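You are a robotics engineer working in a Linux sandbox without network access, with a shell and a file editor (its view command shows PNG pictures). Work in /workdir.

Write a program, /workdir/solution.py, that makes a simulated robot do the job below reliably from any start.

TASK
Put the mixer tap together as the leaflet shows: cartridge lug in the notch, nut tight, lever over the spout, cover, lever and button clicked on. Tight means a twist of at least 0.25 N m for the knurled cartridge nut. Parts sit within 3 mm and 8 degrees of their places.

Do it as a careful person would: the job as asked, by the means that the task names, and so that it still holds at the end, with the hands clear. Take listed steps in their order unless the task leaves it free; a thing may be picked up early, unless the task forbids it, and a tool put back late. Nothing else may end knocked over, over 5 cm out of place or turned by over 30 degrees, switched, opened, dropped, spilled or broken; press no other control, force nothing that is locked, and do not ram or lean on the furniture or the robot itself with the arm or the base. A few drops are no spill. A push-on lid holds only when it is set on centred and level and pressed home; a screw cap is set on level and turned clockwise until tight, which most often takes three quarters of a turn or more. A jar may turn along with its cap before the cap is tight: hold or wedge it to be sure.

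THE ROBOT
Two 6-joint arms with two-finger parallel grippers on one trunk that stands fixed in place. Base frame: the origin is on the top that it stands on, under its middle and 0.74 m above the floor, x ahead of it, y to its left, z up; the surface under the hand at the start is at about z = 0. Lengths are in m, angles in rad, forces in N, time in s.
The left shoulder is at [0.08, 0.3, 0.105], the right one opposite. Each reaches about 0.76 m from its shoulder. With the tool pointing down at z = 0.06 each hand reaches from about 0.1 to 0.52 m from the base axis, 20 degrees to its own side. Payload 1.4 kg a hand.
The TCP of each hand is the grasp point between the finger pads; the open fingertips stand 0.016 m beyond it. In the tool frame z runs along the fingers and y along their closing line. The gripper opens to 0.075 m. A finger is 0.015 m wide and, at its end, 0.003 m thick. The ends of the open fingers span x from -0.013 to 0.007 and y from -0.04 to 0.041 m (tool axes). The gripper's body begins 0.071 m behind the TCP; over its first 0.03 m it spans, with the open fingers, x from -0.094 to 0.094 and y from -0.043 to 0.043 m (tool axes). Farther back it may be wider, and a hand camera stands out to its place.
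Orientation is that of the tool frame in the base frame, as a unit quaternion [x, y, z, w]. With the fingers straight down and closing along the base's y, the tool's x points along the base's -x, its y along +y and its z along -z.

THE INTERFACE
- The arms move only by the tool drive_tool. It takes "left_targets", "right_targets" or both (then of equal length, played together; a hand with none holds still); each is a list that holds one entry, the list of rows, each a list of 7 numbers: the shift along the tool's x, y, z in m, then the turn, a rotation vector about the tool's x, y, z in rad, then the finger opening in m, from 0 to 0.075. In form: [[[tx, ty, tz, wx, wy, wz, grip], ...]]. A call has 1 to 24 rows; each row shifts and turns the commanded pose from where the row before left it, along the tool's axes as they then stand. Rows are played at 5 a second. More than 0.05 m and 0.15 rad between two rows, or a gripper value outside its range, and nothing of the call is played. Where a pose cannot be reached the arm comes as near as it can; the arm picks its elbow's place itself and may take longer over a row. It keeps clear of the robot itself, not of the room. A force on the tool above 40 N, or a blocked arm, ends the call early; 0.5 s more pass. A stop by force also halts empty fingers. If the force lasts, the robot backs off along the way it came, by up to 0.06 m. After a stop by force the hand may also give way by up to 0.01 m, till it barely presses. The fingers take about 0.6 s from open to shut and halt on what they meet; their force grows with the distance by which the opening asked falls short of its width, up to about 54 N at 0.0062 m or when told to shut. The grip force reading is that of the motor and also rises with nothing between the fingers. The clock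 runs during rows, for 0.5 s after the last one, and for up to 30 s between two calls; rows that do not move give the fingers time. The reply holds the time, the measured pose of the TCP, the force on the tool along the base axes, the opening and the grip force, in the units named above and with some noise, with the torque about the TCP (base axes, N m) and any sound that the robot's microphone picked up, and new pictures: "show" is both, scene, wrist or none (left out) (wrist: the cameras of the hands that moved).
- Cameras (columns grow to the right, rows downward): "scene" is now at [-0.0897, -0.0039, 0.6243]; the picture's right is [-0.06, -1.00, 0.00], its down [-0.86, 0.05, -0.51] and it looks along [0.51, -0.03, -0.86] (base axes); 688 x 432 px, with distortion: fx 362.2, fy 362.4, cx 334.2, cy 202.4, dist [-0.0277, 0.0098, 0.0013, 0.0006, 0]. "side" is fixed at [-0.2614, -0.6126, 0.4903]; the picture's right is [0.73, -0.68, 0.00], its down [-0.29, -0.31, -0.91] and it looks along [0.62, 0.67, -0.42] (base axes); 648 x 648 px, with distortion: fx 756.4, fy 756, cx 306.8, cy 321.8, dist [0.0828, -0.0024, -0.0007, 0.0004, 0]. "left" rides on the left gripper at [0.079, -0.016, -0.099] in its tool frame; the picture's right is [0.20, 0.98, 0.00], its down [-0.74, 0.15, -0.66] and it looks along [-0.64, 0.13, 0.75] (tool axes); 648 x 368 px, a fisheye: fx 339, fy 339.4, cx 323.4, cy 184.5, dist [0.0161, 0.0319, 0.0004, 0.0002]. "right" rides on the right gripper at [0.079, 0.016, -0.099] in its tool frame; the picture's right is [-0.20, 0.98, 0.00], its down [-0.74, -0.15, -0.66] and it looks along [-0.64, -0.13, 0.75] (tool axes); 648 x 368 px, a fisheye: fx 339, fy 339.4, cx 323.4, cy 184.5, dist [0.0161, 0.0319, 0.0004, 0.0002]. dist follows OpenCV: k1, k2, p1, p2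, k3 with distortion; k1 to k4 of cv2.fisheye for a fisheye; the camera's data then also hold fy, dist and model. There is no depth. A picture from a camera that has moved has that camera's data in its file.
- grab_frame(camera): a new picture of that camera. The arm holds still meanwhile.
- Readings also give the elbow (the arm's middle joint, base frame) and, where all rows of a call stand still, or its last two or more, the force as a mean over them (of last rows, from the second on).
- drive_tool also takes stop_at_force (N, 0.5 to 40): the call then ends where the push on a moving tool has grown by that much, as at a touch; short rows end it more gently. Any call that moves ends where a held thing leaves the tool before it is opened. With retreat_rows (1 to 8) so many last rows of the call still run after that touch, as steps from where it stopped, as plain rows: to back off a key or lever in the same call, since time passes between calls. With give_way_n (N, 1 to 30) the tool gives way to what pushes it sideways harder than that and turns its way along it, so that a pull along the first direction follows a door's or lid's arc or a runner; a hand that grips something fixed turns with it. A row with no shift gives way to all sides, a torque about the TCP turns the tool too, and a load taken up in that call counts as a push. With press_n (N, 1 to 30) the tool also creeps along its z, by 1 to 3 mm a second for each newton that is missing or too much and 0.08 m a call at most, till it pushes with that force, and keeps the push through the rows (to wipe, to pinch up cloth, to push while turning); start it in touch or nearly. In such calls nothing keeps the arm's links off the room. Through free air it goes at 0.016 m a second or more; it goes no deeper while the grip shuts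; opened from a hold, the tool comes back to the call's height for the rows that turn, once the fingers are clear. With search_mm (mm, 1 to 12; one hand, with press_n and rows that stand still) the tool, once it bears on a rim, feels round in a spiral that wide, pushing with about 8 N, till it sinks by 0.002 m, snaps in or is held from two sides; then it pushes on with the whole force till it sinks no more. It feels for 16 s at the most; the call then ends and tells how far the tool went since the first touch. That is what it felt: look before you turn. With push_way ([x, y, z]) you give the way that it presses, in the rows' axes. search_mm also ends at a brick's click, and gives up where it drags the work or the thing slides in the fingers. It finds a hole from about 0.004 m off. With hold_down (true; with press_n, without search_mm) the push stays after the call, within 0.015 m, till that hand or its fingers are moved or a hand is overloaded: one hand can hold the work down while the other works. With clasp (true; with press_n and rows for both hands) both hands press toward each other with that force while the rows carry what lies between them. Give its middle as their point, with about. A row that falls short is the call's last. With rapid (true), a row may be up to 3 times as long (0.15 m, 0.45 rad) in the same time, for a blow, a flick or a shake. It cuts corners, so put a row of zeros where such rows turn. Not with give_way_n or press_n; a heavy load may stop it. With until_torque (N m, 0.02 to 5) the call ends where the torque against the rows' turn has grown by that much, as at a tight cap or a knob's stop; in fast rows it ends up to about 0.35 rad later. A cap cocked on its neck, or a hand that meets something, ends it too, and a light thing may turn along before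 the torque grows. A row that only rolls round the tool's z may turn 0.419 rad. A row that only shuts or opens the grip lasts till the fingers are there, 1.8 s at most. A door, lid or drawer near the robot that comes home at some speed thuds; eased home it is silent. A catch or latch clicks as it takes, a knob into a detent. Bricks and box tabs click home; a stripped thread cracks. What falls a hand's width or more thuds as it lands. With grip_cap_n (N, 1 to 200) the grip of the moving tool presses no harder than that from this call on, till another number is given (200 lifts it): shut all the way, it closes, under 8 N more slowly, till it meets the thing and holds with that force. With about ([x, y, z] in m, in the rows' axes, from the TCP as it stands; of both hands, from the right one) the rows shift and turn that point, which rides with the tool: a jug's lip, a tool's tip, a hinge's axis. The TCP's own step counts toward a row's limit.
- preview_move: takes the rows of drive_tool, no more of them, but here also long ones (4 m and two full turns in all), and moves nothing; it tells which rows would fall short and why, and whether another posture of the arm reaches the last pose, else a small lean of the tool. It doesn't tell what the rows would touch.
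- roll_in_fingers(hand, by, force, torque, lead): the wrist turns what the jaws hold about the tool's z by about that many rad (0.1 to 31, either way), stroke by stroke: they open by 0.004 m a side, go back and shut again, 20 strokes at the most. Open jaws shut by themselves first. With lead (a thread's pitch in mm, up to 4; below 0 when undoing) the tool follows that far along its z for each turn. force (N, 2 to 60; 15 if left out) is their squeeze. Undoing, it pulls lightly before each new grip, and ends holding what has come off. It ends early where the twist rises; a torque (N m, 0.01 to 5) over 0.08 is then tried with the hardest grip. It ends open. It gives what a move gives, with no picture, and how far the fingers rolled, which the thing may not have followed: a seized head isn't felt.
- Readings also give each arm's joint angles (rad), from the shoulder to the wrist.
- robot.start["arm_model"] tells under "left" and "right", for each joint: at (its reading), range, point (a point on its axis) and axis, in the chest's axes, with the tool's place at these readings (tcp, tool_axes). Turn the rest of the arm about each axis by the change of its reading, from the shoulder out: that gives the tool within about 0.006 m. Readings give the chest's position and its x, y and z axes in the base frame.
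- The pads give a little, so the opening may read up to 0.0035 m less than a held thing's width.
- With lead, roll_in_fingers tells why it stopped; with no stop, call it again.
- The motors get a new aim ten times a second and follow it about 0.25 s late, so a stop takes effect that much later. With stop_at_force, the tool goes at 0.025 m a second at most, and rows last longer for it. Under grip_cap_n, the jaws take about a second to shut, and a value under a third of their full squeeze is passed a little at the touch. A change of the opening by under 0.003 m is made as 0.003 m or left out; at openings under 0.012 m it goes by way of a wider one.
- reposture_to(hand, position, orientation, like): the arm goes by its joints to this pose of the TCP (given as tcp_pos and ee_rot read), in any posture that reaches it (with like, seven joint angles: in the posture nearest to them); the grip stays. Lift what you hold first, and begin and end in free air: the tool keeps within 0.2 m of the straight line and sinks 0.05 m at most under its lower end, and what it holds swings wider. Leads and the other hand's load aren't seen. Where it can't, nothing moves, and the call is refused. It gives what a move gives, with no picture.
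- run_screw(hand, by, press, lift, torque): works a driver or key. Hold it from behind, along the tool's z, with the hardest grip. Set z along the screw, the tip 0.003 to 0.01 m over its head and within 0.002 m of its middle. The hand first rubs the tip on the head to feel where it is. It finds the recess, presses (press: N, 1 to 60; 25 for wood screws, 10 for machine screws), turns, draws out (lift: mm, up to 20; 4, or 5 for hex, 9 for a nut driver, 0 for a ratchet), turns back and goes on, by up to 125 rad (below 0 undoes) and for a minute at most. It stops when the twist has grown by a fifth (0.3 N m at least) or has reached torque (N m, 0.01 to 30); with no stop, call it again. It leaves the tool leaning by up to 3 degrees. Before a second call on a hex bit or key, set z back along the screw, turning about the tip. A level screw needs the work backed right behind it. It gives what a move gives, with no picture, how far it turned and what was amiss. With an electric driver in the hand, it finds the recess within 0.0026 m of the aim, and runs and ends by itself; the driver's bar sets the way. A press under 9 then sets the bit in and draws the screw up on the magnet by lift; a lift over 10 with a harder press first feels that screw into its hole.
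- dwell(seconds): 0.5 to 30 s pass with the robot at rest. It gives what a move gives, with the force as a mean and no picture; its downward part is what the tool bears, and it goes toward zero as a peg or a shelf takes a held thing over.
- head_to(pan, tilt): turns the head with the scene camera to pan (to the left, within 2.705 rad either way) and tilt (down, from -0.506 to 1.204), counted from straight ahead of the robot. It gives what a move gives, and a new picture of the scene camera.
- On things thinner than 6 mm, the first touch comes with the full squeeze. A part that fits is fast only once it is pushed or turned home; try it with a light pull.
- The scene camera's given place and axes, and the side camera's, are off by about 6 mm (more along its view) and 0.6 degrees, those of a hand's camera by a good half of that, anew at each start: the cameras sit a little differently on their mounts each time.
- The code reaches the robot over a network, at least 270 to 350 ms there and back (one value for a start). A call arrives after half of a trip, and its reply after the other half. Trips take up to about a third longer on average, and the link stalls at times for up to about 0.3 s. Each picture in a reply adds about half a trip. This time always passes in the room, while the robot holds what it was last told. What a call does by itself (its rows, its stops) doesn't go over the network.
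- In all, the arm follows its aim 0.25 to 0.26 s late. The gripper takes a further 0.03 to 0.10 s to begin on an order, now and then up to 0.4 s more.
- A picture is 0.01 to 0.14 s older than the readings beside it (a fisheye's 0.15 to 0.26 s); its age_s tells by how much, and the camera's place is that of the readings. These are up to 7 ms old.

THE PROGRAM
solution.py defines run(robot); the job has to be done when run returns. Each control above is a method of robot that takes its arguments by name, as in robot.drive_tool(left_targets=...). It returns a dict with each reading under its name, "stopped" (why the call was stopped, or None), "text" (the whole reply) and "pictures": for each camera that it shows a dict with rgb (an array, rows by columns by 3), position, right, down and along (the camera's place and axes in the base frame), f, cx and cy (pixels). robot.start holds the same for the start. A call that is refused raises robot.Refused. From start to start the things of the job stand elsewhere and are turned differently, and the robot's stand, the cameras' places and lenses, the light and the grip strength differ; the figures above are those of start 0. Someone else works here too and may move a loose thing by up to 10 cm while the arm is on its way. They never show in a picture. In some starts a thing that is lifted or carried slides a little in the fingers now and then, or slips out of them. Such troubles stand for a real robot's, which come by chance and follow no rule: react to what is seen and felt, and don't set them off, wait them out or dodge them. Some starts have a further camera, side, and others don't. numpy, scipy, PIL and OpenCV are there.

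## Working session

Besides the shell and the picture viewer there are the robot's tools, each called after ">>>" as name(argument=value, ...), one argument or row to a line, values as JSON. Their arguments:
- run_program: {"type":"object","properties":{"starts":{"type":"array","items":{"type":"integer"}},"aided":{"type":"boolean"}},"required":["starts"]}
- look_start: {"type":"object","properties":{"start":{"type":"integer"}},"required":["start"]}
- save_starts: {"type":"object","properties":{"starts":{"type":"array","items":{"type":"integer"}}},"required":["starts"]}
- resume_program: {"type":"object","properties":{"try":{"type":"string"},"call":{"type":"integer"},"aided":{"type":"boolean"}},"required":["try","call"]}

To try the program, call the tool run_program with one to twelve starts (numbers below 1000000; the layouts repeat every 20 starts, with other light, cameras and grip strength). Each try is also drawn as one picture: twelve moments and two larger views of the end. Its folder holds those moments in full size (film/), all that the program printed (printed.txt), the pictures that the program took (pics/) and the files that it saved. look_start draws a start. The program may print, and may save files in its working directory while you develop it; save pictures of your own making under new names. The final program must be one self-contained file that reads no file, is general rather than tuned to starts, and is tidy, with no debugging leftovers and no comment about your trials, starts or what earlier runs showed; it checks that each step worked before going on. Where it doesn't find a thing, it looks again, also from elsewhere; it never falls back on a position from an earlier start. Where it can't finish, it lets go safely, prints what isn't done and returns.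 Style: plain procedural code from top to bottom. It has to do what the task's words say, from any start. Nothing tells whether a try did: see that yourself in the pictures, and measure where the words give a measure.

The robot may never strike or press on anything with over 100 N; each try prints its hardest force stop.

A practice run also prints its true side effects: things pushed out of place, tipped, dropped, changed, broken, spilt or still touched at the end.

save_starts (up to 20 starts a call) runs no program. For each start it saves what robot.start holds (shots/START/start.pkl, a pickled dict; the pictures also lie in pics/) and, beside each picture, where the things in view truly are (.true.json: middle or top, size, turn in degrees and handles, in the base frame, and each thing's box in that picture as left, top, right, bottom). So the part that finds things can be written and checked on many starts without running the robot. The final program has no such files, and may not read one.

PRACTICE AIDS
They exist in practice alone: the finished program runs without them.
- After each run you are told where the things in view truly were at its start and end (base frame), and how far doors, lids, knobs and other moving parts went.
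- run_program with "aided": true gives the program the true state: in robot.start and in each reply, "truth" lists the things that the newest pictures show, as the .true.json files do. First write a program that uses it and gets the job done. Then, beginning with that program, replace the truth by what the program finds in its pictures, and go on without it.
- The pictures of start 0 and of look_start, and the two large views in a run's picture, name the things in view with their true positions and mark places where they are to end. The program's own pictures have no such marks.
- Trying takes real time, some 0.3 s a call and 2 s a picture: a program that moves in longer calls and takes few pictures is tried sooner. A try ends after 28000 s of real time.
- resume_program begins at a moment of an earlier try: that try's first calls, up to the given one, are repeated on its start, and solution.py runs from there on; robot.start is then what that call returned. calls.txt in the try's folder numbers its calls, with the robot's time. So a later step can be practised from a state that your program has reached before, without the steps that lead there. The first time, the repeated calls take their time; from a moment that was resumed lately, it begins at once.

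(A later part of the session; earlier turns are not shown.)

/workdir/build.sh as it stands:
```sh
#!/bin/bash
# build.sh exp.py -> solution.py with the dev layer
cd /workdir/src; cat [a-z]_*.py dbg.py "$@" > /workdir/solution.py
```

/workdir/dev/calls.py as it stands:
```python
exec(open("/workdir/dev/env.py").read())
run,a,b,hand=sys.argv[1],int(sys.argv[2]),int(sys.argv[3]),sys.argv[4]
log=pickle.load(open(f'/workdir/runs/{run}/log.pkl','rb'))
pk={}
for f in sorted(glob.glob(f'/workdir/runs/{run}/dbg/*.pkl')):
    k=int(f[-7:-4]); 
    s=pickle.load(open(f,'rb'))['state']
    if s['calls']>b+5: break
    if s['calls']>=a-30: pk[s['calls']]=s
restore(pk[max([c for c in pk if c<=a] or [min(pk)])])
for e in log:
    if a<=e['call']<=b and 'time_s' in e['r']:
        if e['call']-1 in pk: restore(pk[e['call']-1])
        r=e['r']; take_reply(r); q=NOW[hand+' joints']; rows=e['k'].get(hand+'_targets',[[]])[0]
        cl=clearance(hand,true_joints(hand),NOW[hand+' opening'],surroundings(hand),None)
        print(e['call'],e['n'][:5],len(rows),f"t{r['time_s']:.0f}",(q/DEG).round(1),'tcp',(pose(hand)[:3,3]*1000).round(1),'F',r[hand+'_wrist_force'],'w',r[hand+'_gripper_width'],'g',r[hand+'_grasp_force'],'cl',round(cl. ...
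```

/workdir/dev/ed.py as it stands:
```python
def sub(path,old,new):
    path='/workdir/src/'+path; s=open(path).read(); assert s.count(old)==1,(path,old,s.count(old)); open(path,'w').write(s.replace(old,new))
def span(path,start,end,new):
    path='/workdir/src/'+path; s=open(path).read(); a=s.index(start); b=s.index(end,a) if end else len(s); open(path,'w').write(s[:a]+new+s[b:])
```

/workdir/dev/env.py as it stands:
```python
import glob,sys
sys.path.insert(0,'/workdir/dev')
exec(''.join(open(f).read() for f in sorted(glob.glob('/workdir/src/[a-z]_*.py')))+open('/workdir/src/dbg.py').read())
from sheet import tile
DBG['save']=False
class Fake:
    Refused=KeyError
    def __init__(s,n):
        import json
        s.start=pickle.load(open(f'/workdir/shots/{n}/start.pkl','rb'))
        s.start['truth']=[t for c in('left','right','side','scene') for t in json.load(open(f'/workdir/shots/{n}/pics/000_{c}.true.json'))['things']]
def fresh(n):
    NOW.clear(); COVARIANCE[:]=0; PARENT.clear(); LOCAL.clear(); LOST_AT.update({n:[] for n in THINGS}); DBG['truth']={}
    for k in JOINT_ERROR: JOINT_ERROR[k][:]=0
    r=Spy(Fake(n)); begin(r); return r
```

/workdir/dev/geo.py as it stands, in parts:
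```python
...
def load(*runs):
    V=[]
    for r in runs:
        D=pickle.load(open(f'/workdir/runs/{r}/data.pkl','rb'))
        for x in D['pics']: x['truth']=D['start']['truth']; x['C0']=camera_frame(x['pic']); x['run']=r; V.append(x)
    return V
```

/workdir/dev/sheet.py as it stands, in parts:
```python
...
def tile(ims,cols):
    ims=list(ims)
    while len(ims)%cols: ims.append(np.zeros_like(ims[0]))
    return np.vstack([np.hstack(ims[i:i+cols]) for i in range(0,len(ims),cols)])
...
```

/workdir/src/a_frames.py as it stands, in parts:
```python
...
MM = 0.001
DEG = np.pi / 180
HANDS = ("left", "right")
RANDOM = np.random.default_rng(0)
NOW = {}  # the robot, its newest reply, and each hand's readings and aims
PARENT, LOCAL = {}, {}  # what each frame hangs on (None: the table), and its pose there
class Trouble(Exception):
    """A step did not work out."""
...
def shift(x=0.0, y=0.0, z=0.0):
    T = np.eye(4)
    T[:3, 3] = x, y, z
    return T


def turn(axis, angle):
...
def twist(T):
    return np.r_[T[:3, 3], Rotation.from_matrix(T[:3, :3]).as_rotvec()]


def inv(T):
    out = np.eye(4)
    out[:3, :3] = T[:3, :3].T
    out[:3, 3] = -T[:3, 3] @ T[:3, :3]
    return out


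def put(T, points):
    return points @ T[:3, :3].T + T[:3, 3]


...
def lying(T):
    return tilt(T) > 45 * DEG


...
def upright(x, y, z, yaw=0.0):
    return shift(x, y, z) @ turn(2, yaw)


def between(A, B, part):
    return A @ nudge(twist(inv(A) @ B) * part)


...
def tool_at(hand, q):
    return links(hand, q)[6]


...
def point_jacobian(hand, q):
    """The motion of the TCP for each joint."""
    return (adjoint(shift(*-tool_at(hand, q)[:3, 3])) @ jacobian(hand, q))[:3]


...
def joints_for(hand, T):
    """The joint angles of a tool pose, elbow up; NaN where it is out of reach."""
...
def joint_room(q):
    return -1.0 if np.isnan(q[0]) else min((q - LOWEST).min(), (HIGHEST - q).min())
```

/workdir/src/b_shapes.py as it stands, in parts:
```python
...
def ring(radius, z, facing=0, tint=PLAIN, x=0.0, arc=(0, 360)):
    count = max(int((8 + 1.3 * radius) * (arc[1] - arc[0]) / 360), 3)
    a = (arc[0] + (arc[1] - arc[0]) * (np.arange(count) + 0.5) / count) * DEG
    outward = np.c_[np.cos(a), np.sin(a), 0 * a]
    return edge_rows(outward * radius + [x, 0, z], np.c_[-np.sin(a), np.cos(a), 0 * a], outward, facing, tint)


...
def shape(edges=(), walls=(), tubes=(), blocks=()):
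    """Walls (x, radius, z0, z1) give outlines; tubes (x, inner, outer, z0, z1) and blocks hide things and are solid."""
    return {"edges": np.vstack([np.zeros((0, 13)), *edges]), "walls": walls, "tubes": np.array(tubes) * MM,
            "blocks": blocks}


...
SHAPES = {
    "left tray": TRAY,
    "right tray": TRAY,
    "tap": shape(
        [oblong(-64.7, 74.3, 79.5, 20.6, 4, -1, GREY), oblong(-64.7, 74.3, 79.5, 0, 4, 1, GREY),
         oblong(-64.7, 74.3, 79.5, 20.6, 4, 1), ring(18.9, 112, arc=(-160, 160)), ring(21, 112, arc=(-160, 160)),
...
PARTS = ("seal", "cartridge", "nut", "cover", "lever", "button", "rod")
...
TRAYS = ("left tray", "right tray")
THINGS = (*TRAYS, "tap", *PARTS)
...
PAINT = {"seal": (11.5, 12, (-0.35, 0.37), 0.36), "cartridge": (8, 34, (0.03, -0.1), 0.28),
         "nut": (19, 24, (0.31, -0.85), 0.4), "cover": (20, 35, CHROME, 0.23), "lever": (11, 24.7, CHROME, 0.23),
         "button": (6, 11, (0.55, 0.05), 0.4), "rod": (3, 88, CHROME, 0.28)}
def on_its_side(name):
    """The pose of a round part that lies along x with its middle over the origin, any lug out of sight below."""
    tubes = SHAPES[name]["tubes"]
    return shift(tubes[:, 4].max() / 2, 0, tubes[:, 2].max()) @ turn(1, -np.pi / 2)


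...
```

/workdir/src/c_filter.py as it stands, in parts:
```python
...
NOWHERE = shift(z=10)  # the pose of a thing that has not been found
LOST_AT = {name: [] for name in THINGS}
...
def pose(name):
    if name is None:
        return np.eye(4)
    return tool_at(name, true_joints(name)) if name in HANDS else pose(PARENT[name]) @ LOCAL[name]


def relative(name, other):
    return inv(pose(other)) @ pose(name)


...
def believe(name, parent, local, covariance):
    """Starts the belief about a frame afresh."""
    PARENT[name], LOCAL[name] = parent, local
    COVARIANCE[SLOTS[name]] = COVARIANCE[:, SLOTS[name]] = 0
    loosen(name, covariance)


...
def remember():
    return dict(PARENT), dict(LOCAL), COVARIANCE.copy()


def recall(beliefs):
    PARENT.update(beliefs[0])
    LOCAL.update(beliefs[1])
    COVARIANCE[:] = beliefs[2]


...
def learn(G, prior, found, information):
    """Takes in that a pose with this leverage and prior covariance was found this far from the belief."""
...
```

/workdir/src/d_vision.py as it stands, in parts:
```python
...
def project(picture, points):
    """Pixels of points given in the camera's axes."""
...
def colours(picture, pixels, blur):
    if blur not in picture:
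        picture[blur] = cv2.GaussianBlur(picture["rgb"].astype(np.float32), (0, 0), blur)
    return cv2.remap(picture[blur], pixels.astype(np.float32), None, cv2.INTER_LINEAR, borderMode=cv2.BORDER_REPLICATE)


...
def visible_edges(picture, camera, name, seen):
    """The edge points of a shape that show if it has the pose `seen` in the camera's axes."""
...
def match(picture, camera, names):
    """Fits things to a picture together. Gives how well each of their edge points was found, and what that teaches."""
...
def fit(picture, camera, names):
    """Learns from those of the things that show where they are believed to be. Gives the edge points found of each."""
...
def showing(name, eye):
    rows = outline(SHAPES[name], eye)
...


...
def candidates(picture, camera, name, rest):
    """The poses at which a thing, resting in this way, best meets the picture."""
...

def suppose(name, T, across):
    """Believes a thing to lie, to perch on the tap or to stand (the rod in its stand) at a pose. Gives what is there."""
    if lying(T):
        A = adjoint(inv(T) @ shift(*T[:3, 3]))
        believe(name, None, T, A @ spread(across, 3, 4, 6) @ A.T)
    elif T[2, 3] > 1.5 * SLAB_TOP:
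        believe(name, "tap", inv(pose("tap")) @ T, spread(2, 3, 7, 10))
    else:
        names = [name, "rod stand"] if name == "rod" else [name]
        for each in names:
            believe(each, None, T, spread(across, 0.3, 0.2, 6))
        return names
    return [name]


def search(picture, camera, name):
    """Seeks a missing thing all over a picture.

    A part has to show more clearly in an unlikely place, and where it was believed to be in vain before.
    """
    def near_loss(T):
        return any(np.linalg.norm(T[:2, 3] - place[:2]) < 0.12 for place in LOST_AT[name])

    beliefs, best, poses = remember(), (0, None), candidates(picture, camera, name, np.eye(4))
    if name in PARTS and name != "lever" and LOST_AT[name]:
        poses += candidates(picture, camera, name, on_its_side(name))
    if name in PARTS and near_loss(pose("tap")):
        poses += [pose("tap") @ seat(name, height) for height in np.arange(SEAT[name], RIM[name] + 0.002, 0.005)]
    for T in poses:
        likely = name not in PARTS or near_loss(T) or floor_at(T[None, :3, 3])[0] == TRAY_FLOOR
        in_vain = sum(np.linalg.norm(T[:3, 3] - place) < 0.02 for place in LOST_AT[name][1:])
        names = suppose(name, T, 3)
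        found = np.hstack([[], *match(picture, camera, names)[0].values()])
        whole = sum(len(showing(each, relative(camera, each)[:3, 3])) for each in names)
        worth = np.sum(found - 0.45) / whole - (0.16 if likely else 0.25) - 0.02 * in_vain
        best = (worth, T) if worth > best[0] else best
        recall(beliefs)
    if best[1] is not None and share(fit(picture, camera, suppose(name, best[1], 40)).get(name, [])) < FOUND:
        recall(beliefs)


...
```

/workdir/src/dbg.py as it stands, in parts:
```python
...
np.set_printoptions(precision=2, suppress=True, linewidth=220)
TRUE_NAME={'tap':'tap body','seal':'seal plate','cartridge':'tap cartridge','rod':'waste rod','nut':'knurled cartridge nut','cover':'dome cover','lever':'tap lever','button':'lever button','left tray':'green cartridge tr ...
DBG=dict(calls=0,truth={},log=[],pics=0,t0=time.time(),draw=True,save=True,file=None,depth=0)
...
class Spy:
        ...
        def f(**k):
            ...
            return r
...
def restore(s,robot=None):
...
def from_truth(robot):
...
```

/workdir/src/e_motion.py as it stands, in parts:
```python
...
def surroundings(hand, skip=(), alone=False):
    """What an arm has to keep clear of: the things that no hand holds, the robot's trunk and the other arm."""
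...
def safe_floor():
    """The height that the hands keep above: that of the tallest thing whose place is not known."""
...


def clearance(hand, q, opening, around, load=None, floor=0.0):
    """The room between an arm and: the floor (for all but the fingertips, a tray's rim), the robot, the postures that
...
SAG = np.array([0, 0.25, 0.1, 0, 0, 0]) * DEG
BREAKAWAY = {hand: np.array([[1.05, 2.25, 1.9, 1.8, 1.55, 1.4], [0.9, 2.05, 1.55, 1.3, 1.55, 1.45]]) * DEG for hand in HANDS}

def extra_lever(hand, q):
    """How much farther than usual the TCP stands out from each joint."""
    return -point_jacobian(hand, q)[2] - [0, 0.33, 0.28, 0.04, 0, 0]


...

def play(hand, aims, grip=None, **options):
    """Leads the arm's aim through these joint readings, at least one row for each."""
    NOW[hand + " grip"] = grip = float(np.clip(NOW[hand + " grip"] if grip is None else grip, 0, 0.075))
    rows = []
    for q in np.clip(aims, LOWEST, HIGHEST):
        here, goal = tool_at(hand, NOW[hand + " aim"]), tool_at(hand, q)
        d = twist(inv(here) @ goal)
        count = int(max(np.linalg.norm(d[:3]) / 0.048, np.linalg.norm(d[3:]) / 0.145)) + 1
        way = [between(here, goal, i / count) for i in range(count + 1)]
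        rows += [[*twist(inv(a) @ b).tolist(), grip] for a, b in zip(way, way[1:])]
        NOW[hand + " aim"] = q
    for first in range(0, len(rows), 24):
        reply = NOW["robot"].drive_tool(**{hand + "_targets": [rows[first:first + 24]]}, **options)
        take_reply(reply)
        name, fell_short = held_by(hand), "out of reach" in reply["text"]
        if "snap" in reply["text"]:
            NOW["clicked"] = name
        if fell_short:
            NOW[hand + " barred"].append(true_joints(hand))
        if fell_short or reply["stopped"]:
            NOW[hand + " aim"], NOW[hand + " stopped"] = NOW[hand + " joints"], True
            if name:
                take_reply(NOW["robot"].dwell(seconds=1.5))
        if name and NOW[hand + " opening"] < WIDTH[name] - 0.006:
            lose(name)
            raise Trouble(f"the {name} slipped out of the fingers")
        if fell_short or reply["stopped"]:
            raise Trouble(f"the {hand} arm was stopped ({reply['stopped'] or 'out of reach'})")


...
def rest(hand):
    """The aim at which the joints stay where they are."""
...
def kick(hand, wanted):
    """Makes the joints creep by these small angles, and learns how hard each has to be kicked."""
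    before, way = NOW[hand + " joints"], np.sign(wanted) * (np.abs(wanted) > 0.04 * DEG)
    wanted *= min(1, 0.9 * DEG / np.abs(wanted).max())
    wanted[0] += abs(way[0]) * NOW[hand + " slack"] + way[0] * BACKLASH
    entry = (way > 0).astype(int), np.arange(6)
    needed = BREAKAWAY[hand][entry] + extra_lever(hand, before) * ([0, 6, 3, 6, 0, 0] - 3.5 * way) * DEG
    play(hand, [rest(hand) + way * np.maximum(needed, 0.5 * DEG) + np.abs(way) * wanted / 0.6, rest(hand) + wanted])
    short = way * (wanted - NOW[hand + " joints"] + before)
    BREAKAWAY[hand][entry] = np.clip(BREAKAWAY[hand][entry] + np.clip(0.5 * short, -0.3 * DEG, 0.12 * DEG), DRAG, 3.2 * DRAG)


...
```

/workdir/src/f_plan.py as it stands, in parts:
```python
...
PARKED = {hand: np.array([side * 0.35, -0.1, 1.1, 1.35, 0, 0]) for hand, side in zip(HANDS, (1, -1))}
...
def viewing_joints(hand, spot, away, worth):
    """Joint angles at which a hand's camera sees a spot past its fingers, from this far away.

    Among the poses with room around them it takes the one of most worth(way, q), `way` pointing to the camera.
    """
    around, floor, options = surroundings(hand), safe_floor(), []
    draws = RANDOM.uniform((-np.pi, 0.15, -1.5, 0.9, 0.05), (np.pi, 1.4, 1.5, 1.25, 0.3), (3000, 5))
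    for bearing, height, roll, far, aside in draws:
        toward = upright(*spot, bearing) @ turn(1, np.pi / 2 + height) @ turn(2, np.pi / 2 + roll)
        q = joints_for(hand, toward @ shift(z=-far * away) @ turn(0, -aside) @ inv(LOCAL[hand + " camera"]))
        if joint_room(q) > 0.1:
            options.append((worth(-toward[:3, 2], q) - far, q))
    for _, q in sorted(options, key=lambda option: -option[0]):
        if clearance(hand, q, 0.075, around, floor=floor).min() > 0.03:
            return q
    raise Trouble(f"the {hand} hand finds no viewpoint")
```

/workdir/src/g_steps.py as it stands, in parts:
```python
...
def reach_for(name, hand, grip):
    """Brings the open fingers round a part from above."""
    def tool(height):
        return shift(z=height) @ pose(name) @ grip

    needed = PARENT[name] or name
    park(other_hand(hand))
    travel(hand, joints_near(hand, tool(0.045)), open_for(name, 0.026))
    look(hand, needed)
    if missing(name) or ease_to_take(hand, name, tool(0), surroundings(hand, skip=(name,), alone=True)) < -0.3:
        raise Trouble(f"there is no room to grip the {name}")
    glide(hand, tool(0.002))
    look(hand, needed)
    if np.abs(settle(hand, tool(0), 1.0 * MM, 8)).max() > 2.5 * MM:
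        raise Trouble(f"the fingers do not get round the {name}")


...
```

```bash
cd /workdir; python3 dev/calls.py 025_start8 55 65 left | cut -c1-150; python3 dev/calls.py 025_start15 80 91 left | cut -c1-150; sed -n '/fetch lever/,/T lever/p' runs/025_start1/log.txt | cut -c1-220; python3 dev/calls.py 025_start1 82 89 left | cut -c1-150
```

```text
56 drive 7 t163 [-58.7  53.6  46.7  54.3  -2.7  -4.1] tcp [ 341.9 -165.5   34.1] F [2.0, -3.4, 1.5] w 0.075 g 0.1 cl 1 10 
58 drive 2 t165 [-58.8  53.7  46.7  53.2  -2.7  -4.3] tcp [ 345.1 -169.    34.5] F [1.7, -1.4, -0.4] w 0.075 g 0.0 cl 3 10 
59 drive 4 t167 [-58.1  51.7  45.9  54.2  -2.7  -4.1] tcp [ 349.1 -167.6   55.9] F [0.9, -0.9, 1.4] w 0.075 g 0.0 cl 6 10 
60 drive 2 t168 [-58.6  52.2  48.3  53.3  -2.8  -4.3] tcp [ 343.7 -164.2   39.2] F [2.3, -4.4, 0.5] w 0.075 g 0.1 cl 4 10 
61 drive 2 t169 [-58.7  52.2  49.1  53.1  -2.7  -4.2] tcp [ 341.9 -162.5   35. ] F [2.1, -2.6, 1.0] w 0.075 g 0.0 cl 3 10 
62 drive 2 t170 [-58.7  52.2  49.1  53.1  -2.8  -4.2] tcp [ 341.6 -162.6   34.8] F [-0.3, -0.6, 0.3] w 0.075 g 0.1 cl 3 10 
63 drive 2 t172 [-58.7  52.4  48.3  53.1  -2.8  -4.2] tcp [ 343.1 -165.1   37.4] F [-0.4, 0.5, 0.0] w 0.075 g 0.0 cl 3 10 
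64 drive 2 t173 [-58.7  53.1  47.3  53.1  -2.7  -4.2] tcp [ 345.  -167.8   37.1] F [-0.2, 0.1, -0.3] w 0.075 g 0.0 cl 3 10 
65 drive 2 t174 [-58.7  54.1  44.8  53.9  -2.7  -4.2] tcp [ 347.6 -172.2   40. ] F [0.5, -0.4, 0.6] w 0.075 g 0.0 cl 5 10 
80 drive 6 t212 [-74.1  51.   44.7  57.9  22.5  40.6] tcp [ 245.4 -222.8   72.8] F [-0.4, 0.0, -0.2] w 0.068 g 0.0 cl 31 11 
82 drive 8 t215 [-73.8  50.9  54.6  48.3  22.6  40.6] tcp [ 246.7 -223.5   30.3] F [-0.1, 0.1, 0.2] w 0.068 g 0.1 cl 7 11 
84 drive 2 t217 [-73.5  50.9  55.   47.1  22.5  40.5] tcp [ 248.5 -225.5   29.1] F [0.3, -2.6, 0.4] w 0.068 g 0.0 cl 7 11 
85 drive 2 t218 [-73.9  49.7  56.4  47.2  22.3  40.5] tcp [ 245.8 -221.6   32.5] F [-0.1, -0.4, -0.5] w 0.068 g 0.0 cl 7 11 
86 drive 2 t220 [-73.9  50.3  55.7  46.4  22.5  40.5] tcp [ 247.7 -226.6   31.8] F [0.4, -1.2, 0.8] w 0.068 g 0.0 cl 7 11 
87 drive 2 t221 [-73.9  50.4  55.4  46.9  22.3  40.5] tcp [ 246.8 -225.9   31.5] F [-0.1, -2.0, 0.6] w 0.068 g 0.2 cl 7 11 
88 drive 2 t222 [-73.9  50.4  55.4  47.   22.5  40.5] tcp [ 247.2 -225.3   31.4] F [0.4, -0.1, -0.2] w 0.068 g 0.1 cl 7 11 
89 drive 2 t223 [-73.9  50.5  55.4  47.1  22.2  40.5] tcp [ 246.4 -225.2   30.6] F [0.2, 1.9, -0.6] w 0.068 g 0.0 cl 7 11 
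90 drive 2 t224 [-73.8  50.7  55.4  47.5  22.5  40.5] tcp [ 246.6 -223.3   28.4] F [-0.6, 2.6, -2.0] w 0.068 g 0.1 cl 6 11 
91 drive 2 t226 [-73.8  50.1  55.4  47.   22.4  40.5] tcp [ 247.1 -226.    34.6] F [0.5, -0.9, 0.5] w 0.068 g 0.0 cl 8 11 
c80 fetch lever
c80   grip lever left lean 35 yaw -30
c84   pic 27 left 0.1s: right t 0.68/57|lever 0.59/94 e[-0.4  0.1 -0. ] y-0 t0/0
c86   pic 28 left 0.1s: right t 0.65/55|lever 0.57/124 e[-0.4  0.1 -0.1] y-0 t0/0
c89   ! drive_tool left hand out of reach, approached as far as the arm can: row 1 (row 1: the arm would meet the robot's body; short by 0.014 m and 0.035 rad)
c89   TROUBLE fetch lever the left arm was stopped (out of reach)
c89 T lever the left arm was stopped (out of reach)
82 drive 24 t224 [-62.8  42.   47.8  56.3  21.2  43.7] tcp [ 347.3 -154.   128. ] F [-1.8, 5.1, -1.6] w 0.0679 g 0.1 cl 61 5 
83 drive 7 t226 [-76.7  50.1  43.7  54.7  25.1  49.8] tcp [ 244.3 -223.9   78.9] F [-0.1, 1.9, -0.7] w 0.0679 g 0.0 cl 35 1 
85 drive 8 t229 [-76.9  49.8  55.5  44.3  25.3  49.8] tcp [ 244.4 -222.7   28.7] F [1.1, -1.9, 0.5] w 0.0679 g 0.0 cl 7 11 
87 drive 2 t231 [-76.8  48.7  56.9  43.2  25.5  49.5] tcp [ 244.7 -222.9   32.9] F [-0.5, 3.4, -1.4] w 0.0679 g 0.0 cl 8 11 
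88 drive 2 t232 [-76.8  48.9  55.4  43.4  25.6  49.4] tcp [ 246.1 -227.6   39.4] F [0.2, -2.0, 0.2] w 0.0679 g 0.0 cl 5 11 
89 drive 2 t233 [-76.8  49.1  56.5  43.4  25.6  49.5] tcp [ 245.2 -223.    31.1] F [-1.1, 0.4, 1.0] w 0.0679 g 0.1 cl 8 11 
```

```bash
cd /workdir; cat dev/kick1.py; cat dev/kick4.py
```

```text
exec(open("/workdir/dev/env.py").read())
out=[]
for d in sorted(glob.glob('/workdir/runs/023_start*')):
    log=pickle.load(open(d+'/log.pkl','rb')); restore(d+'/cp_0.pkl'); s=int(d.split('start')[1])
    prev={h:None for h in HANDS}; lastmove={h:np.zeros(6) for h in HANDS}; lastkick={h:False for h in HANDS}
    for e in log:
        if 'time_s' not in e['r']: continue
        before={h:NOW[h+' joints'].copy() for h in HANDS}; Fb={h:NOW['reply'][h+'_wrist_force'] for h in HANDS}
        take_reply(e['r'])
        for h in HANDS:
            rows=e['k'].get(h+'_targets',[[]])[0]
            dq=NOW[h+' joints']-before[h]
            iskick=False
            if len(rows)==2 and prev[h] is not None and not e['r']['stopped'] and np.abs(rows[0][:6]).max()>1e-3 and 'until_torque' not in e['k']:
                p=joints_for(h,tool_at(h,prev[h])@nudge(rows[0][:6])); a=p-(before[h]-SAG); w=e['aim'][h]-(before[h]-SAG)
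                if np.abs(w).max()<0.91*DEG and np.abs(a).max()>0.7*DEG:
                    iskick=True
                    out.append(np.r_[s,e['call'],h=='right',lastkick[h],a/DEG,w/DEG,dq/DEG,before[h]/DEG,lastmove[h],(prev[h]-(before[h]-SAG))/DEG,Fb[h],e['r'][h+'_wrist_force'],e['r'][h+'_gripper_width']])
            if len(rows): lastkick[h]=iskick
            lastmove[h]=np.where(np.abs(dq)>0.05*DEG,np.sign(dq),lastmove[h])
            prev[h]=None if e['r']['stopped'] else e['aim'][h]
np.save('/workdir/dev/kicks.npy',np.array(out)); print(len(out))
exec(open("/workdir/dev/env.py").read())
from scipy.optimize import least_squares
fresh(0)
K=np.load('/workdir/dev/kicks.npy'); K=K[(np.linalg.norm(K[:,43:46],axis=1)<3)&(np.linalg.norm(K[:,40:43],axis=1)<3.2)]
a,w,dq,q,last,pa=(K[:,4+6*i:10+6*i] for i in range(6))
L=np.array([point_jacobian('left',x*DEG)[2] for x in q]); grp=np.unique(K[:,0]*2+K[:,2],return_inverse=True)[1]; G=grp.max()+1
print(len(K),'levers mean',L.mean(0),'sd',L.std(0))
for j in range(6):
    m=np.abs(a[:,j])>0.3; s=np.sign(a[m,j]); l=(L[m,j]-L[m,j].mean()) if j else (L[m,1]-L[m,1].mean())
    oth=[k for k in range(6) if k!=j]
    def model(p,full):
        g,t0,d,lp,lm,pp,rev=p[:7]; c=p[7:12]*full; T=p[12:12+G]; D=p[12+G:]
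        x=s*(a[m,j]+pp*pa[m,j]*full+a[m][:,oth]@c)-(t0+d*s+np.where(s>0,lp,lm)*l+T[grp[m]]+s*D[grp[m]]+rev*(last[m,j]*s<0)*full)
        return s*g*0.08*np.logaddexp(0,x/0.08)
    for full in (0,1):
        r=least_squares(lambda p:np.r_[model(p,full)-dq[m,j],0.1*p[12:]],np.r_[0.65,1.5,np.zeros(10+2*G)],loss='soft_l1',f_scale=0.15)
        e=model(r.x,full)-dq[m,j]
        print(j,m.sum(),'g,t0,d,l+,l-,prev,rev',r.x[:7],'c',r.x[7:12],'T sd %.2f D sd %.2f'%(r.x[12:12+G].std(),r.x[12+G:].std()),'res %.3f'%e.std(),'now %.3f'%(dq[m,j]-w[m,j]).std())
```

```bash
cd /workdir; sed -e "s#023_start\*#'+sys.argv[1]+'_start*#" -e "s#kicks.npy#kicks'+sys.argv[1]+'.npy#" dev/kick1.py > dev/kick6.py; python3 dev/kick6.py 025; cat > dev/kick7.py <<'EOF'
exec(open("/workdir/dev/env.py").read())
fresh(0)
for runs in sys.argv[1:]:
  K=np.vstack([np.load(f'/workdir/dev/kicks{r}.npy') for r in runs.split(',')]); K=K[(np.linalg.norm(K[:,43:46],axis=1)<5)&(np.linalg.norm(K[:,40:43],axis=1)<5)]
  a,w,dq,q,last,pa=(K[:,4+6*i:10+6*i] for i in range(6))
  L=np.array([extra_lever('left',x*DEG) for x in q]); print('run',runs,len(K))
  for j in (1,2,3):
    for s in (-1,1):
        line=f'J{j} {s:+d}: '
        for lo,hi in ((-0.3,-0.08),(-0.08,-0.03),(-0.03,0.03),(0.03,0.08),(0.08,0.13),(0.13,0.3)):
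            m=(a[:,j]*s>0.3)&(L[:,j]>lo)&(L[:,j]<=hi)
            if m.sum()>1:
                mv=m&(s*dq[:,j]>0.1); thr=s*a[mv,j]-s*dq[mv,j]/0.6
                line+=f'[{L[m,j].mean():+.2f} n{m.sum()} over {np.mean(s*(dq-w)[m,j]):+.2f}±{np.std((dq-w)[m,j]):.2f} thr {np.median(thr) if mv.any() else 0:.2f}] '
        print(line)
EOF
cp dev/kicks.npy dev/kicks023.npy; python3 dev/kick7.py 023 025
```

```text
117
run 023 1734
J1 -1: [-0.15 n32 over +0.67±0.32 thr 0.71] [-0.04 n87 over +0.06±0.29 thr 1.66] [+0.01 n290 over -0.07±0.23 thr 1.81] [+0.05 n312 over -0.14±0.20 thr 2.25] [+0.10 n175 over -0.19±0.21 thr 2.47] [+0.15 n35 over -0.31±0.29 thr 3.08] 
J1 +1: [-0.15 n59 over +0.13±0.36 thr 1.23] [-0.05 n81 over -0.05±0.29 thr 1.55] [+0.01 n178 over -0.09±0.19 thr 2.07] [+0.05 n107 over -0.08±0.19 thr 1.75] [+0.10 n52 over -0.12±0.16 thr 1.98] [+0.21 n20 over -0.24±0.17 thr 2.29] 
J2 -1: [-0.04 n67 over -0.02±0.34 thr 1.61] [-0.00 n350 over -0.03±0.34 thr 1.54] [+0.04 n128 over -0.19±0.26 thr 1.92] 
J2 +1: [-0.04 n96 over -0.03±0.28 thr 1.82] [+0.00 n715 over +0.02±0.35 thr 1.46] [+0.04 n167 over +0.01±0.32 thr 1.39] [+0.11 n3 over +0.00±0.08 thr 1.73] 
J3 -1: [-0.04 n153 over -0.02±0.25 thr 1.67] [+0.00 n863 over -0.03±0.27 thr 1.83] [+0.04 n140 over -0.02±0.27 thr 1.78] [+0.10 n3 over -0.05±0.06 thr 1.76] 
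J3 +1: [-0.04 n71 over +0.09±0.21 thr 1.14] [-0.01 n244 over +0.07±0.25 thr 1.21] [+0.04 n49 over -0.03±0.33 thr 1.25] 
run 025 111
J1 -1: [-0.16 n14 over +0.15±0.26 thr 0.36] [-0.05 n10 over -0.03±0.15 thr 1.50] [-0.00 n3 over +0.20±0.13 thr 1.73] [+0.06 n2 over +0.05±0.08 thr 2.60] [+0.20 n4 over +0.89±0.19 thr 2.31] 
J1 +1: [-0.17 n19 over +0.22±0.35 thr 0.83] [-0.05 n12 over +0.24±0.19 thr 1.61] [-0.00 n7 over +0.12±0.19 thr 1.60] [+0.05 n6 over -0.12±0.14 thr 2.22] [+0.20 n22 over -0.18±0.31 thr 2.93] 
J2 -1: [-0.04 n14 over +0.01±0.14 thr 1.26] [-0.00 n18 over +0.06±0.34 thr 1.34] [+0.05 n9 over +0.07±1.06 thr 2.09] 
J2 +1: [-0.04 n22 over +0.03±0.21 thr 1.23] [-0.01 n28 over +0.15±0.27 thr 1.15] [+0.05 n6 over +0.68±0.81 thr -0.06] 
J3 -1: [-0.04 n29 over -0.09±0.23 thr 1.26] [-0.02 n25 over +0.19±0.30 thr 1.30] [+0.04 n5 over +0.53±0.13 thr 1.01] 
J3 +1: [-0.04 n11 over -0.03±0.15 thr 1.18] [-0.01 n22 over -0.01±0.20 thr 1.35] [+0.04 n8 over +0.05±0.27 thr 1.41] 
```

```bash
cd /workdir; cat > /tmp/e.py <<'EOF'
exec(open('/workdir/dev/ed.py').read())
E='e_motion.py'
sub(E,'''np.array([[1.05, 2.25, 1.9, 1.8, 1.55, 1.4], [0.9, 2.05, 1.55, 1.3, 1.55, 1.45]])''','''np.array([[1.05, 2.1, 1.8, 1.8, 1.55, 1.4], [0.9, 1.9, 1.45, 1.25, 1.55, 1.45]])''')
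sub(E,'''    return -point_jacobian(hand, q)[2] - [0, 0.33, 0.28, 0.04, 0, 0]
''','''    return np.minimum(-point_jacobian(hand, q)[2] - [0, 0.33, 0.28, 0.04, 0, 0], 0.13)
''')
sub(E,'''def play(hand, aims''','''def steps_to(hand, q):
    """The steps of the tool, each short enough for a row, that take the arm's aim to these joint readings."""
    here, goal = tool_at(hand, NOW[hand + " aim"]), tool_at(hand, q)
    d = twist(inv(here) @ goal)
    count = int(max(np.linalg.norm(d[:3]) / 0.048, np.linalg.norm(d[3:]) / 0.145)) + 1
    way = [between(here, goal, i / count) for i in range(count + 1)]
    return [twist(inv(a) @ b).tolist() for a, b in zip(way, way[1:])]


def play(hand, aims''')
span(E,'''        here, goal = tool_at(hand, NOW[hand + " aim"]), tool_at(hand, q)
        d = twist(inv(here) @ goal)
        count = int(max(np.linalg.norm(d[:3]) / 0.048''','''        NOW[hand + " aim"] = q
''','''        rows += [[*step, grip] for step in steps_to(hand, q)]
''')
span(E,'''    needed = BREAKAWAY''','''    short = way''','''    needed = BREAKAWAY[hand][entry] + extra_lever(hand, before) * ([0, 5, 3, 5, 0, 0] - 3 * way) * DEG
    lead = way * np.maximum(needed, 0.5 * DEG) + np.abs(way) * wanted / 0.6
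    for joint in np.argsort(np.abs(wanted))[:-1]:
        if len(steps_to(hand, rest(hand) + lead)) > 1:
            lead[joint] = way[joint] = wanted[joint] = 0
    play(hand, [rest(hand) + lead, rest(hand) + wanted])
''')
sub('g_steps.py','8)).max() > 2.5 * MM','8)).max() > 3.5 * MM')
sub('f_plan.py','(np.pi, 1.4, 1.5, 1.25, 0.3), (3000, 5))','(np.pi, 1.4, 1.5, 1.7, 0.3), (6000, 5))')
EOF
python3 /tmp/e.py; cat > dev/vp1.py <<'EOF'
exec(open("/workdir/dev/env.py").read())
r=fresh(8); from_truth(r)
for h in HANDS: NOW[h+' joints']=PARKED[h].copy()
believe('seal',None,NOWHERE,0); t=time.time(); n=0
for away in (0.2,0.28):
  for x in (0.1,0.15,0.2,0.3,0.45):
    line=f'{away} x{x}: '
    for y in (0.01,0.1,0.2,0.3,0.42):
        n+=1
        try:
            q=viewing_joints('left',(x,y,0.02),away,lambda w,q:w[2]); line+=f"{np.linalg.norm((tool_at('left',q)@LOCAL['left camera'])[:3,3]-[x,y,0.02]):.2f} "
        except Trouble: line+='---- '
    print(line,flush=True)
print((time.time()-t)/n)
EOF
python3 dev/vp1.py
```

```text
0.2 x0.1: 0.25 0.21 ---- ---- ---- 
0.2 x0.15: 0.23 0.23 ---- ---- 0.22 
0.2 x0.2: 0.24 0.21 0.21 ---- 0.21 
0.2 x0.3: 0.26 0.21 0.21 0.21 0.21 
0.2 x0.45: 0.22 0.22 0.23 0.20 0.21 
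0.28 x0.1: 0.25 0.25 ---- ---- ---- 
0.28 x0.15: 0.25 0.25 ---- ---- 0.26 
0.28 x0.2: 0.25 0.25 0.25 ---- 0.26 
0.28 x0.3: 0.26 0.25 0.25 0.26 0.25 
0.28 x0.45: 0.26 0.26 0.25 0.26 0.25 
0.4092923927307129
```

```bash
cd /workdir; cat > /tmp/e.py <<'EOF'
exec(open('/workdir/dev/ed.py').read())
span('f_plan.py','''    """Joint angles at which a hand's camera sees a spot''','''    raise Trouble(f"the {hand} hand finds no viewpoint")''','''    """Joint angles at which a hand's camera sees a spot past its fingers, from about this far away.

    Among the poses with room around them it takes the one of most worth(way, q), `way` pointing to the camera.
    Where the spot is too near the arm's foot, the camera is aimed beyond it.
    """
    around, floor = surroundings(hand), safe_floor()
    for beyond in (0, 0.05, 0.1):
        draws, options = RANDOM.uniform((-np.pi, 0.15, -1.5, 0.9, 0.05), (np.pi, 1.4, 1.5, 1.5, 0.3), (5000, 5)), []
        for bearing, height, roll, far, aside in draws:
            toward = shift(beyond) @ upright(*spot, bearing) @ turn(1, np.pi / 2 + height) @ turn(2, np.pi / 2 + roll)
            q = joints_for(hand, toward @ shift(z=-far * away) @ turn(0, -aside) @ inv(LOCAL[hand + " camera"]))
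            if joint_room(q) > 0.1:
                options.append((worth(-toward[:3, 2], q) - far, q))
        for _, q in sorted(options, key=lambda option: -option[0]):
            if clearance(hand, q, 0.075, around, floor=floor).min() > 0.03:
                return q
''')
EOF
python3 /tmp/e.py; python3 dev/vp1.py; cd dev; python3 - <<'EOF'
import cv2
from sheet import tile
ims=[]
for r,k in (('025_start2',41),('025_start15',38),('025_start2',12),('025_start5',13),('025_start8',13),('025_start15',14)):
    im=cv2.imread(f'/workdir/runs/{r}/dbg/{k:03d}.jpg'); im=im[552-442:,486-230:486+230]; ims.append(im)
cv2.imwrite('/workdir/pics/m.png',tile(ims,3))
EOF
```

```text
0.2 x0.1: 0.24 0.21 0.23 ---- 0.20 
0.2 x0.15: 0.24 0.22 0.21 0.22 0.21 
0.2 x0.2: 0.22 0.22 0.21 0.22 0.21 
0.2 x0.3: 0.26 0.21 0.21 0.21 0.21 
0.2 x0.45: 0.23 0.24 0.24 0.21 0.21 
0.28 x0.1: 0.26 0.26 0.26 ---- 0.30 
0.28 x0.15: 0.26 0.25 0.28 0.30 0.27 
0.28 x0.2: 0.25 0.26 0.26 0.26 0.25 
0.28 x0.3: 0.25 0.26 0.25 0.25 0.25 
0.28 x0.45: 0.26 0.25 0.26 0.26 0.25 
0.5242836618423462
```

View /workdir/pics/m.png

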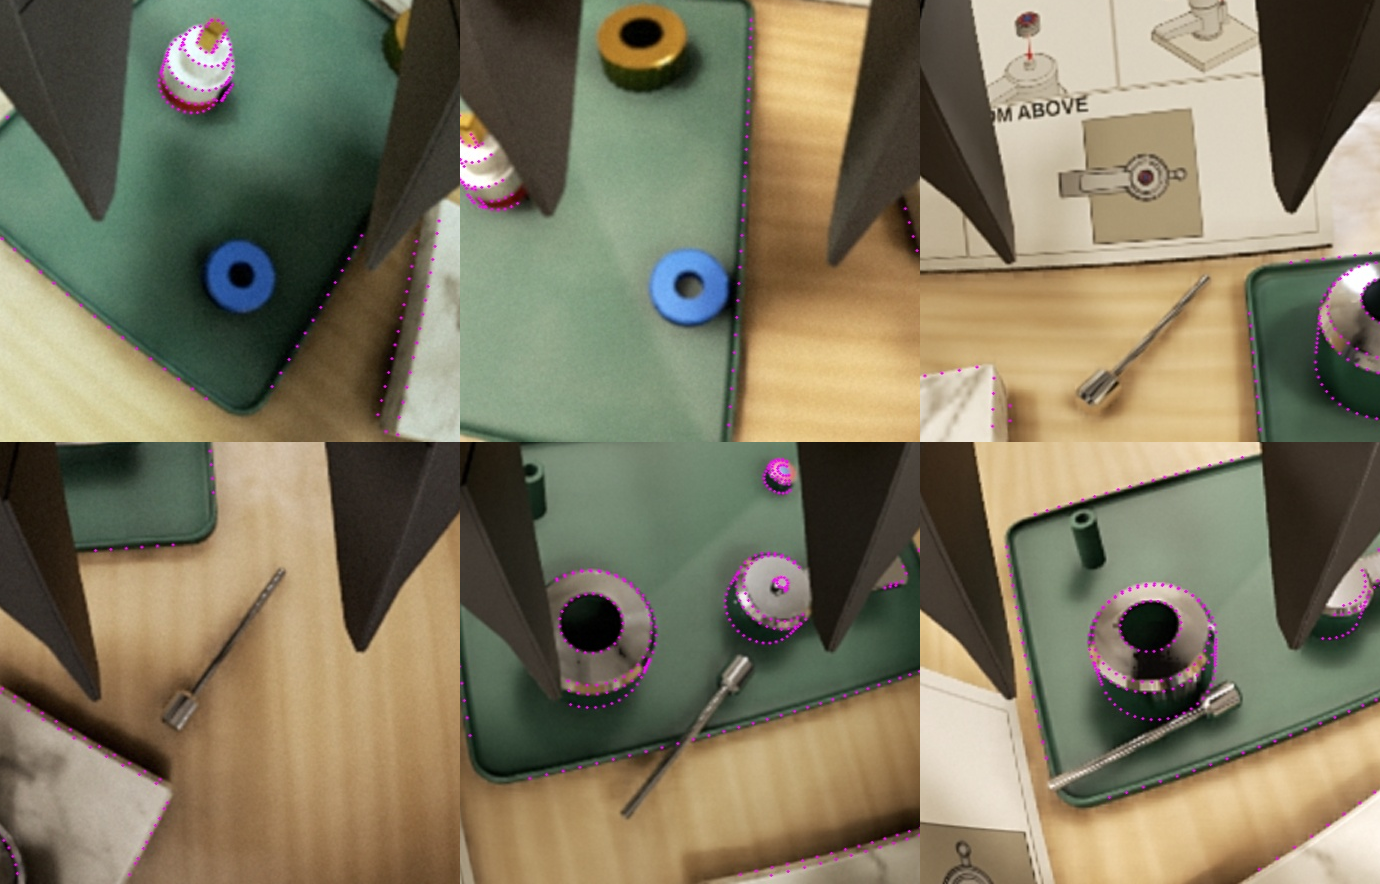

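```bash
cd /workdir; cat > dev/lie3.py <<'EOF'
exec(open("/workdir/dev/env.py").read())
name='rod'
for s in (2,5,8,15):
  for k in range(11,17):
    d=pickle.load(open(f'/workdir/runs/025_start{s}/dbg/{k:03d}.pkl','rb')); restore(d['state']); picture=d['picture']; camera=d['camera']+' camera'
    fit(picture,camera,[n for n in THINGS if PARENT[n] not in HANDS]); beliefs=remember(); c=np.array(DBG['truth']['waste rod']['centre']); line=f'{s} {k}: '
    for T in candidates(picture,camera,name,on_its_side(name)):
        names=suppose(name,T,3); f,l=match(picture,camera,names); 
        if l is None: recall(beliefs); continue
        found=f[name]; learn(*l); rows=visible_edges(picture,camera,name,relative(name,camera)); whole=len(showing(name,relative(camera,name)[:3,3]))
        off=np.linalg.norm((put(pose(name),np.array([0,0,0.048]))-c)[:2]); knob=rows[:,2]>0.079 if len(rows)==len(found) else None
        line+=f"{'T' if off<0.008 else 'f'} {np.sum(found-0.45)/whole:.2f}"+(f" k{found[knob].mean():.2f} s{found[~knob].mean():.2f}" if knob is not None else '')+' | '; recall(beliefs)
    print(line,flush=True)
EOF
python3 dev/lie3.py
```

```text
2 11: f 0.13 k0.52 s0.67 | f 0.18 | f 0.14 | f 0.14 k0.55 s0.66 | f 0.16 | 
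2 12: f 0.27 k0.57 s0.83 | f 0.08 | f 0.09 | f 0.10 k0.73 s0.46 | f 0.18 k0.27 s0.83 | 
2 13: f 0.05 | f -0.00 | f 0.01 knan s0.50 | f 0.14 k0.34 s0.78 | f -0.00 | 
2 14: f 0.12 k0.32 s0.70 | f 0.21 | f 0.13 k0.26 s0.76 | f 0.12 k0.41 s0.66 | f 0.14 k0.36 s0.71 | 
2 15: f 0.18 k0.44 s0.81 | f 0.23 knan s0.84 | f 0.19 | f 0.24 knan s0.82 | f 0.18 k0.27 s0.83 | 
2 16: f 0.06 k0.43 s0.55 | f 0.16 | f 0.11 k0.52 s0.58 | f 0.03 k0.42 s0.51 | f 0.10 k0.37 s0.65 | 
5 11: f 0.17 | f 0.21 k0.39 s0.80 | f 0.22 k0.40 s0.80 | f 0.19 | f 0.19 k0.52 s0.71 | 
5 12: f 0.22 k0.50 s0.79 | f 0.22 k0.46 s0.78 | f 0.24 k0.54 s0.80 | f 0.20 k0.44 s0.76 | f 0.23 k0.50 s0.81 | 
5 13: f 0.19 | f 0.20 | f 0.21 | f 0.19 k0.42 s0.83 | f 0.19 k0.43 s0.83 | 
5 14: f 0.03 | f 0.06 | f 0.08 k0.53 s0.52 | f 0.13 k0.33 s0.73 | f -0.03 k0.43 s0.42 | 
5 15: f 0.00 k0.47 s0.44 | f 0.01 knan s0.50 | f 0.01 | f 0.18 | 
5 16: f 0.20 | f 0.17 | f 0.21 | f 0.17 k0.48 s0.70 | f 0.20 k0.39 s0.79 | 
8 11: f 0.22 k0.40 s0.81 | f 0.20 k0.34 s0.80 | f 0.20 k0.43 s0.81 | f 0.17 | f 0.19 k0.37 s0.82 | 
8 12: f 0.10 knan s0.67 | f 0.08 | f 0.21 k0.29 s0.81 | f 0.20 k0.27 s0.81 | f 0.06 k0.54 s0.51 | 
8 13: f 0.17 k0.22 s0.84 | f 0.12 | f 0.15 | f 0.06 k0.27 s0.75 | f 0.07 k0.28 s0.80 | 
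8 14: f 0.20 k0.47 s0.76 | f 0.14 k0.33 s0.73 | f 0.10 k0.22 s0.81 | f 0.17 | f 0.16 | 
8 15: f 0.12 k0.22 s0.77 | f 0.22 k0.44 s0.80 | f 0.13 k0.30 s0.75 | f 0.22 knan s0.83 | f 0.13 k0.26 s0.75 | 
8 16: f 0.19 | f 0.25 k0.50 s0.84 | f 0.20 k0.42 s0.81 | f 0.18 | f 0.13 | 
15 11: T 0.28 k0.72 s0.79 | T 0.18 k0.50 s0.75 | f 0.11 k0.42 s0.63 | f 0.14 k0.33 s0.74 | f 0.20 k0.48 s0.81 | 
15 12: T 0.33 k0.75 s0.82 | T 0.26 k0.49 s0.82 | f 0.17 | f 0.13 k0.17 s0.83 | f 0.25 k0.53 s0.85 | 
15 13: f 0.07 | f 0.04 k0.31 s0.59 | f 0.05 k0.20 s0.67 | f 0.08 k0.31 s0.65 | f 0.06 k0.25 s0.65 | 
15 14: f 0.12 k0.26 s0.72 | f 0.14 k0.19 s0.73 | f 0.14 k0.36 s0.72 | f 0.11 k0.22 s0.71 | f 0.12 | 
15 15: T 0.33 | f 0.11 k0.28 s0.72 | T 0.24 k0.53 s0.78 | f 0.28 k0.60 s0.81 | f 0.26 k0.48 s0.83 | 
15 16: f 0.15 k0.33 s0.80 | f 0.19 k0.45 s0.76 | f 0.15 k0.33 s0.75 | f 0.18 | f 0.21 | /workdir/dev/lie3.py:12: RuntimeWarning: Mean of empty slice.
  line+=f"{'T' if off<0.008 else 'f'} {np.sum(found-0.45)/whole:.2f}"+(f" k{found[knob].mean():.2f} s{found[~knob].mean():.2f}" if knob is not None else '')+' | '; recall(beliefs)
numpy/_core/_methods.py:144: RuntimeWarning: invalid value encountered in scalar divide
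  ret = ret.dtype.type(ret / rcount)
```

```bash
cd /workdir; cat > /tmp/e.py <<'EOF'
exec(open('/workdir/dev/ed.py').read())
V='d_vision.py'
sub(V,'''def suppose(name, T, across):''','''def without_rims(picture, camera):
    """The picture with the long edges of the trays, the slab and the fingers blurred away."""
    mask = np.zeros(picture["rgb"].shape[:2], np.float32)
    for name in (*TRAYS, "tap", camera.replace("camera", "fingers")):
        points = put(relative(name, camera), SHAPES[name]["edges"][:, :3])
        for pixel, away in zip(project(picture, points), np.linalg.norm(points, axis=1)):
            cv2.circle(mask, pixel.astype(int).tolist(), int(picture["f"] * min(0.007 / away, 0.03)), 1, -1)
    mask = cv2.GaussianBlur(mask, (0, 0), 2)[..., None]
    rgb = picture["rgb"] * (1 - mask) + cv2.GaussianBlur(picture["rgb"], (0, 0), 8) * mask
    return {**{key: picture[key] for key in ("f", "fy", "cx", "cy", "dist", "model")}, "rgb": rgb}


def suppose(name, T, across):''')
EOF
python3 /tmp/e.py; cat > dev/lie3.py <<'EOF'
exec(open("/workdir/dev/env.py").read())
name='rod'; ims=[]
for s in map(int,sys.argv[1].split(',')):
  for k in range(11,17):
    d=pickle.load(open(f'/workdir/runs/025_start{s}/dbg/{k:03d}.pkl','rb')); restore(d['state']); picture=d['picture']; camera=d['camera']+' camera'
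    fit(picture,camera,[n for n in THINGS if PARENT[n] not in HANDS]); beliefs=remember(); tr=DBG['truth']['waste rod']; c=np.array(tr['centre']); line=f'{s} {k}: '
    picture=without_rims(picture,camera); 
    if k==13: ims.append(picture['rgb'][::-1,::-1,::-1].astype(np.uint8))
    if len(sys.argv)>2: PAINT.pop('rod',0)
    for T in candidates(picture,camera,name,on_its_side(name)):
        names=suppose(name,T,3); f,l=match(picture,camera,names); 
        if l is None: recall(beliefs); continue
        found=f[name]; learn(*l); whole=len(showing(name,relative(camera,name)[:3,3]))
        off=np.linalg.norm((put(pose(name),np.array([0,0,0.048]))-c)[:2])
        line+=f"{'T' if off<0.008 else 'n' if off<0.05 else 'f'} {np.sum(found-0.45)/whole:.2f}"
        if off<0.008:
            radius,height,colour,leeway=(3,88,0,0); pts=put(pose(name),ring(radius,height)[::2,:3])[None]
            seen=np.log(colours(picture,project(picture,put(inv(pose(camera)),pts)),0.7)+12); line+=str(np.median(seen[...,::2]-seen[...,1:2],1)[0])
        line+=' | '; recall(beliefs)
    print(line,flush=True)
cv2.imwrite(f'/workdir/pics/m{sys.argv[1][0]}.png',tile(ims,2))
EOF
(python3 dev/lie3.py 2,5 x > /tmp/p1.txt 2>&1 & python3 dev/lie3.py 8,15 x > /tmp/p2.txt 2>&1; wait); cat /tmp/p1.txt /tmp/p2.txt
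```

```text
2 11: f -0.07 | f 0.03 | f -0.07 | f -0.11 | 
2 12: f 0.21 | f 0.05 | f 0.09 | f 0.05 | f 0.05 | 
2 13: T 0.30[ 0.1  -0.14] | f 0.00 | f -0.17 | f 0.05 | f -0.04 | 
2 14: f -0.07 | f 0.01 | f -0.00 | f -0.11 | f -0.13 | 
2 15: f -0.07 | f -0.09 | n -0.17 | n -0.09 | n -0.05 | 
2 16: T 0.26[ 0.07 -0.11] | f -0.01 | f -0.05 | f -0.03 | 
5 11: f 0.23 | f 0.12 | T 0.24[ 0.05 -0.04] | f 0.12 | f 0.18 | 
5 12: f 0.01 | f -0.05 | f -0.07 | f -0.10 | f -0.16 | 
5 13: n 0.16 | f 0.02 | n 0.09 | f -0.10 | f 0.09 | 
5 14: f 0.06 | f -0.02 | f 0.00 | f -0.02 | f -0.00 | 
5 15: f -0.01 | f 0.01 | f 0.03 | f -0.00 | 
5 16: f 0.21 | f 0.20 | f 0.19 | f 0.06 | f 0.20 | 
8 11: f 0.18 | f 0.20 | f 0.16 | f 0.19 | f 0.09 | 
8 12: f -0.03 | f -0.06 | f 0.02 | f -0.13 | 
8 13: T 0.18[ 0.06 -0.1 ] | f 0.01 | n 0.05 | f 0.05 | f -0.01 | 
8 14: T 0.21[ 0.09 -0.14] | f -0.03 | f 0.01 | f 0.03 | f 0.01 | 
8 15: f 0.03 | f 0.03 | f 0.12 | n 0.09 | f -0.20 | 
8 16: f 0.18 | f -0.06 | f 0.18 | T 0.20[ 0.06 -0.11] | f -0.03 | 
15 11: T 0.27[ 0.09 -0.11] | T 0.20[ 0.1  -0.18] | T 0.17[-0.12 -0.2 ] | T 0.24[ 0.09 -0.1 ] | n 0.20 | 
15 12: T 0.33[ 0.09 -0.09] | T 0.27[ 0.07 -0.16] | n 0.29 | T 0.06[-0.16 -0.24] | T 0.33[ 0.09 -0.09] | 
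15 13: T 0.24[ 0.09 -0.1 ] | T 0.16[ 0.16 -0.23] | T 0.20[ 0.08 -0.16] | n -0.11 | f -0.03 | 
15 14: T 0.28[ 0.1  -0.12] | T 0.27[ 0.1  -0.12] | f -0.03 | T 0.17[ 0.17 -0.25] | T 0.19[ 0.05 -0.15] | 
15 15: T 0.32[ 0.1  -0.12] | T 0.26[ 0.04 -0.13] | T 0.25[ 0.04 -0.13] | T 0.31[ 0.09 -0.12] | T 0.33[ 0.1  -0.12] | 
15 16: T 0.18[ 0.12 -0.2 ] | T 0.20[ 0.08 -0.1 ] | n 0.18 | T 0.13[ 0.06 -0.16] | n 0.15 | 
```

```bash
cd /workdir; cp src/d_vision.py dev/d_vision_rims.py; cat > /tmp/e.py <<'EOF'
exec(open('/workdir/dev/ed.py').read())
V='d_vision.py'
span(V,'def without_rims','def suppose','')
sub(V,'''    if name in PARTS and name != "lever" and LOST_AT[name]:''','''    if name in PARTS and name not in ("lever", "rod") and LOST_AT[name]:''')
sub(V,'''- 0.02 * in_vain
''','''- 0.02 * in_vain - 0.03 * lying(T)
''')
EOF
python3 /tmp/e.py; ./build.sh
```

```text
(no output)
```

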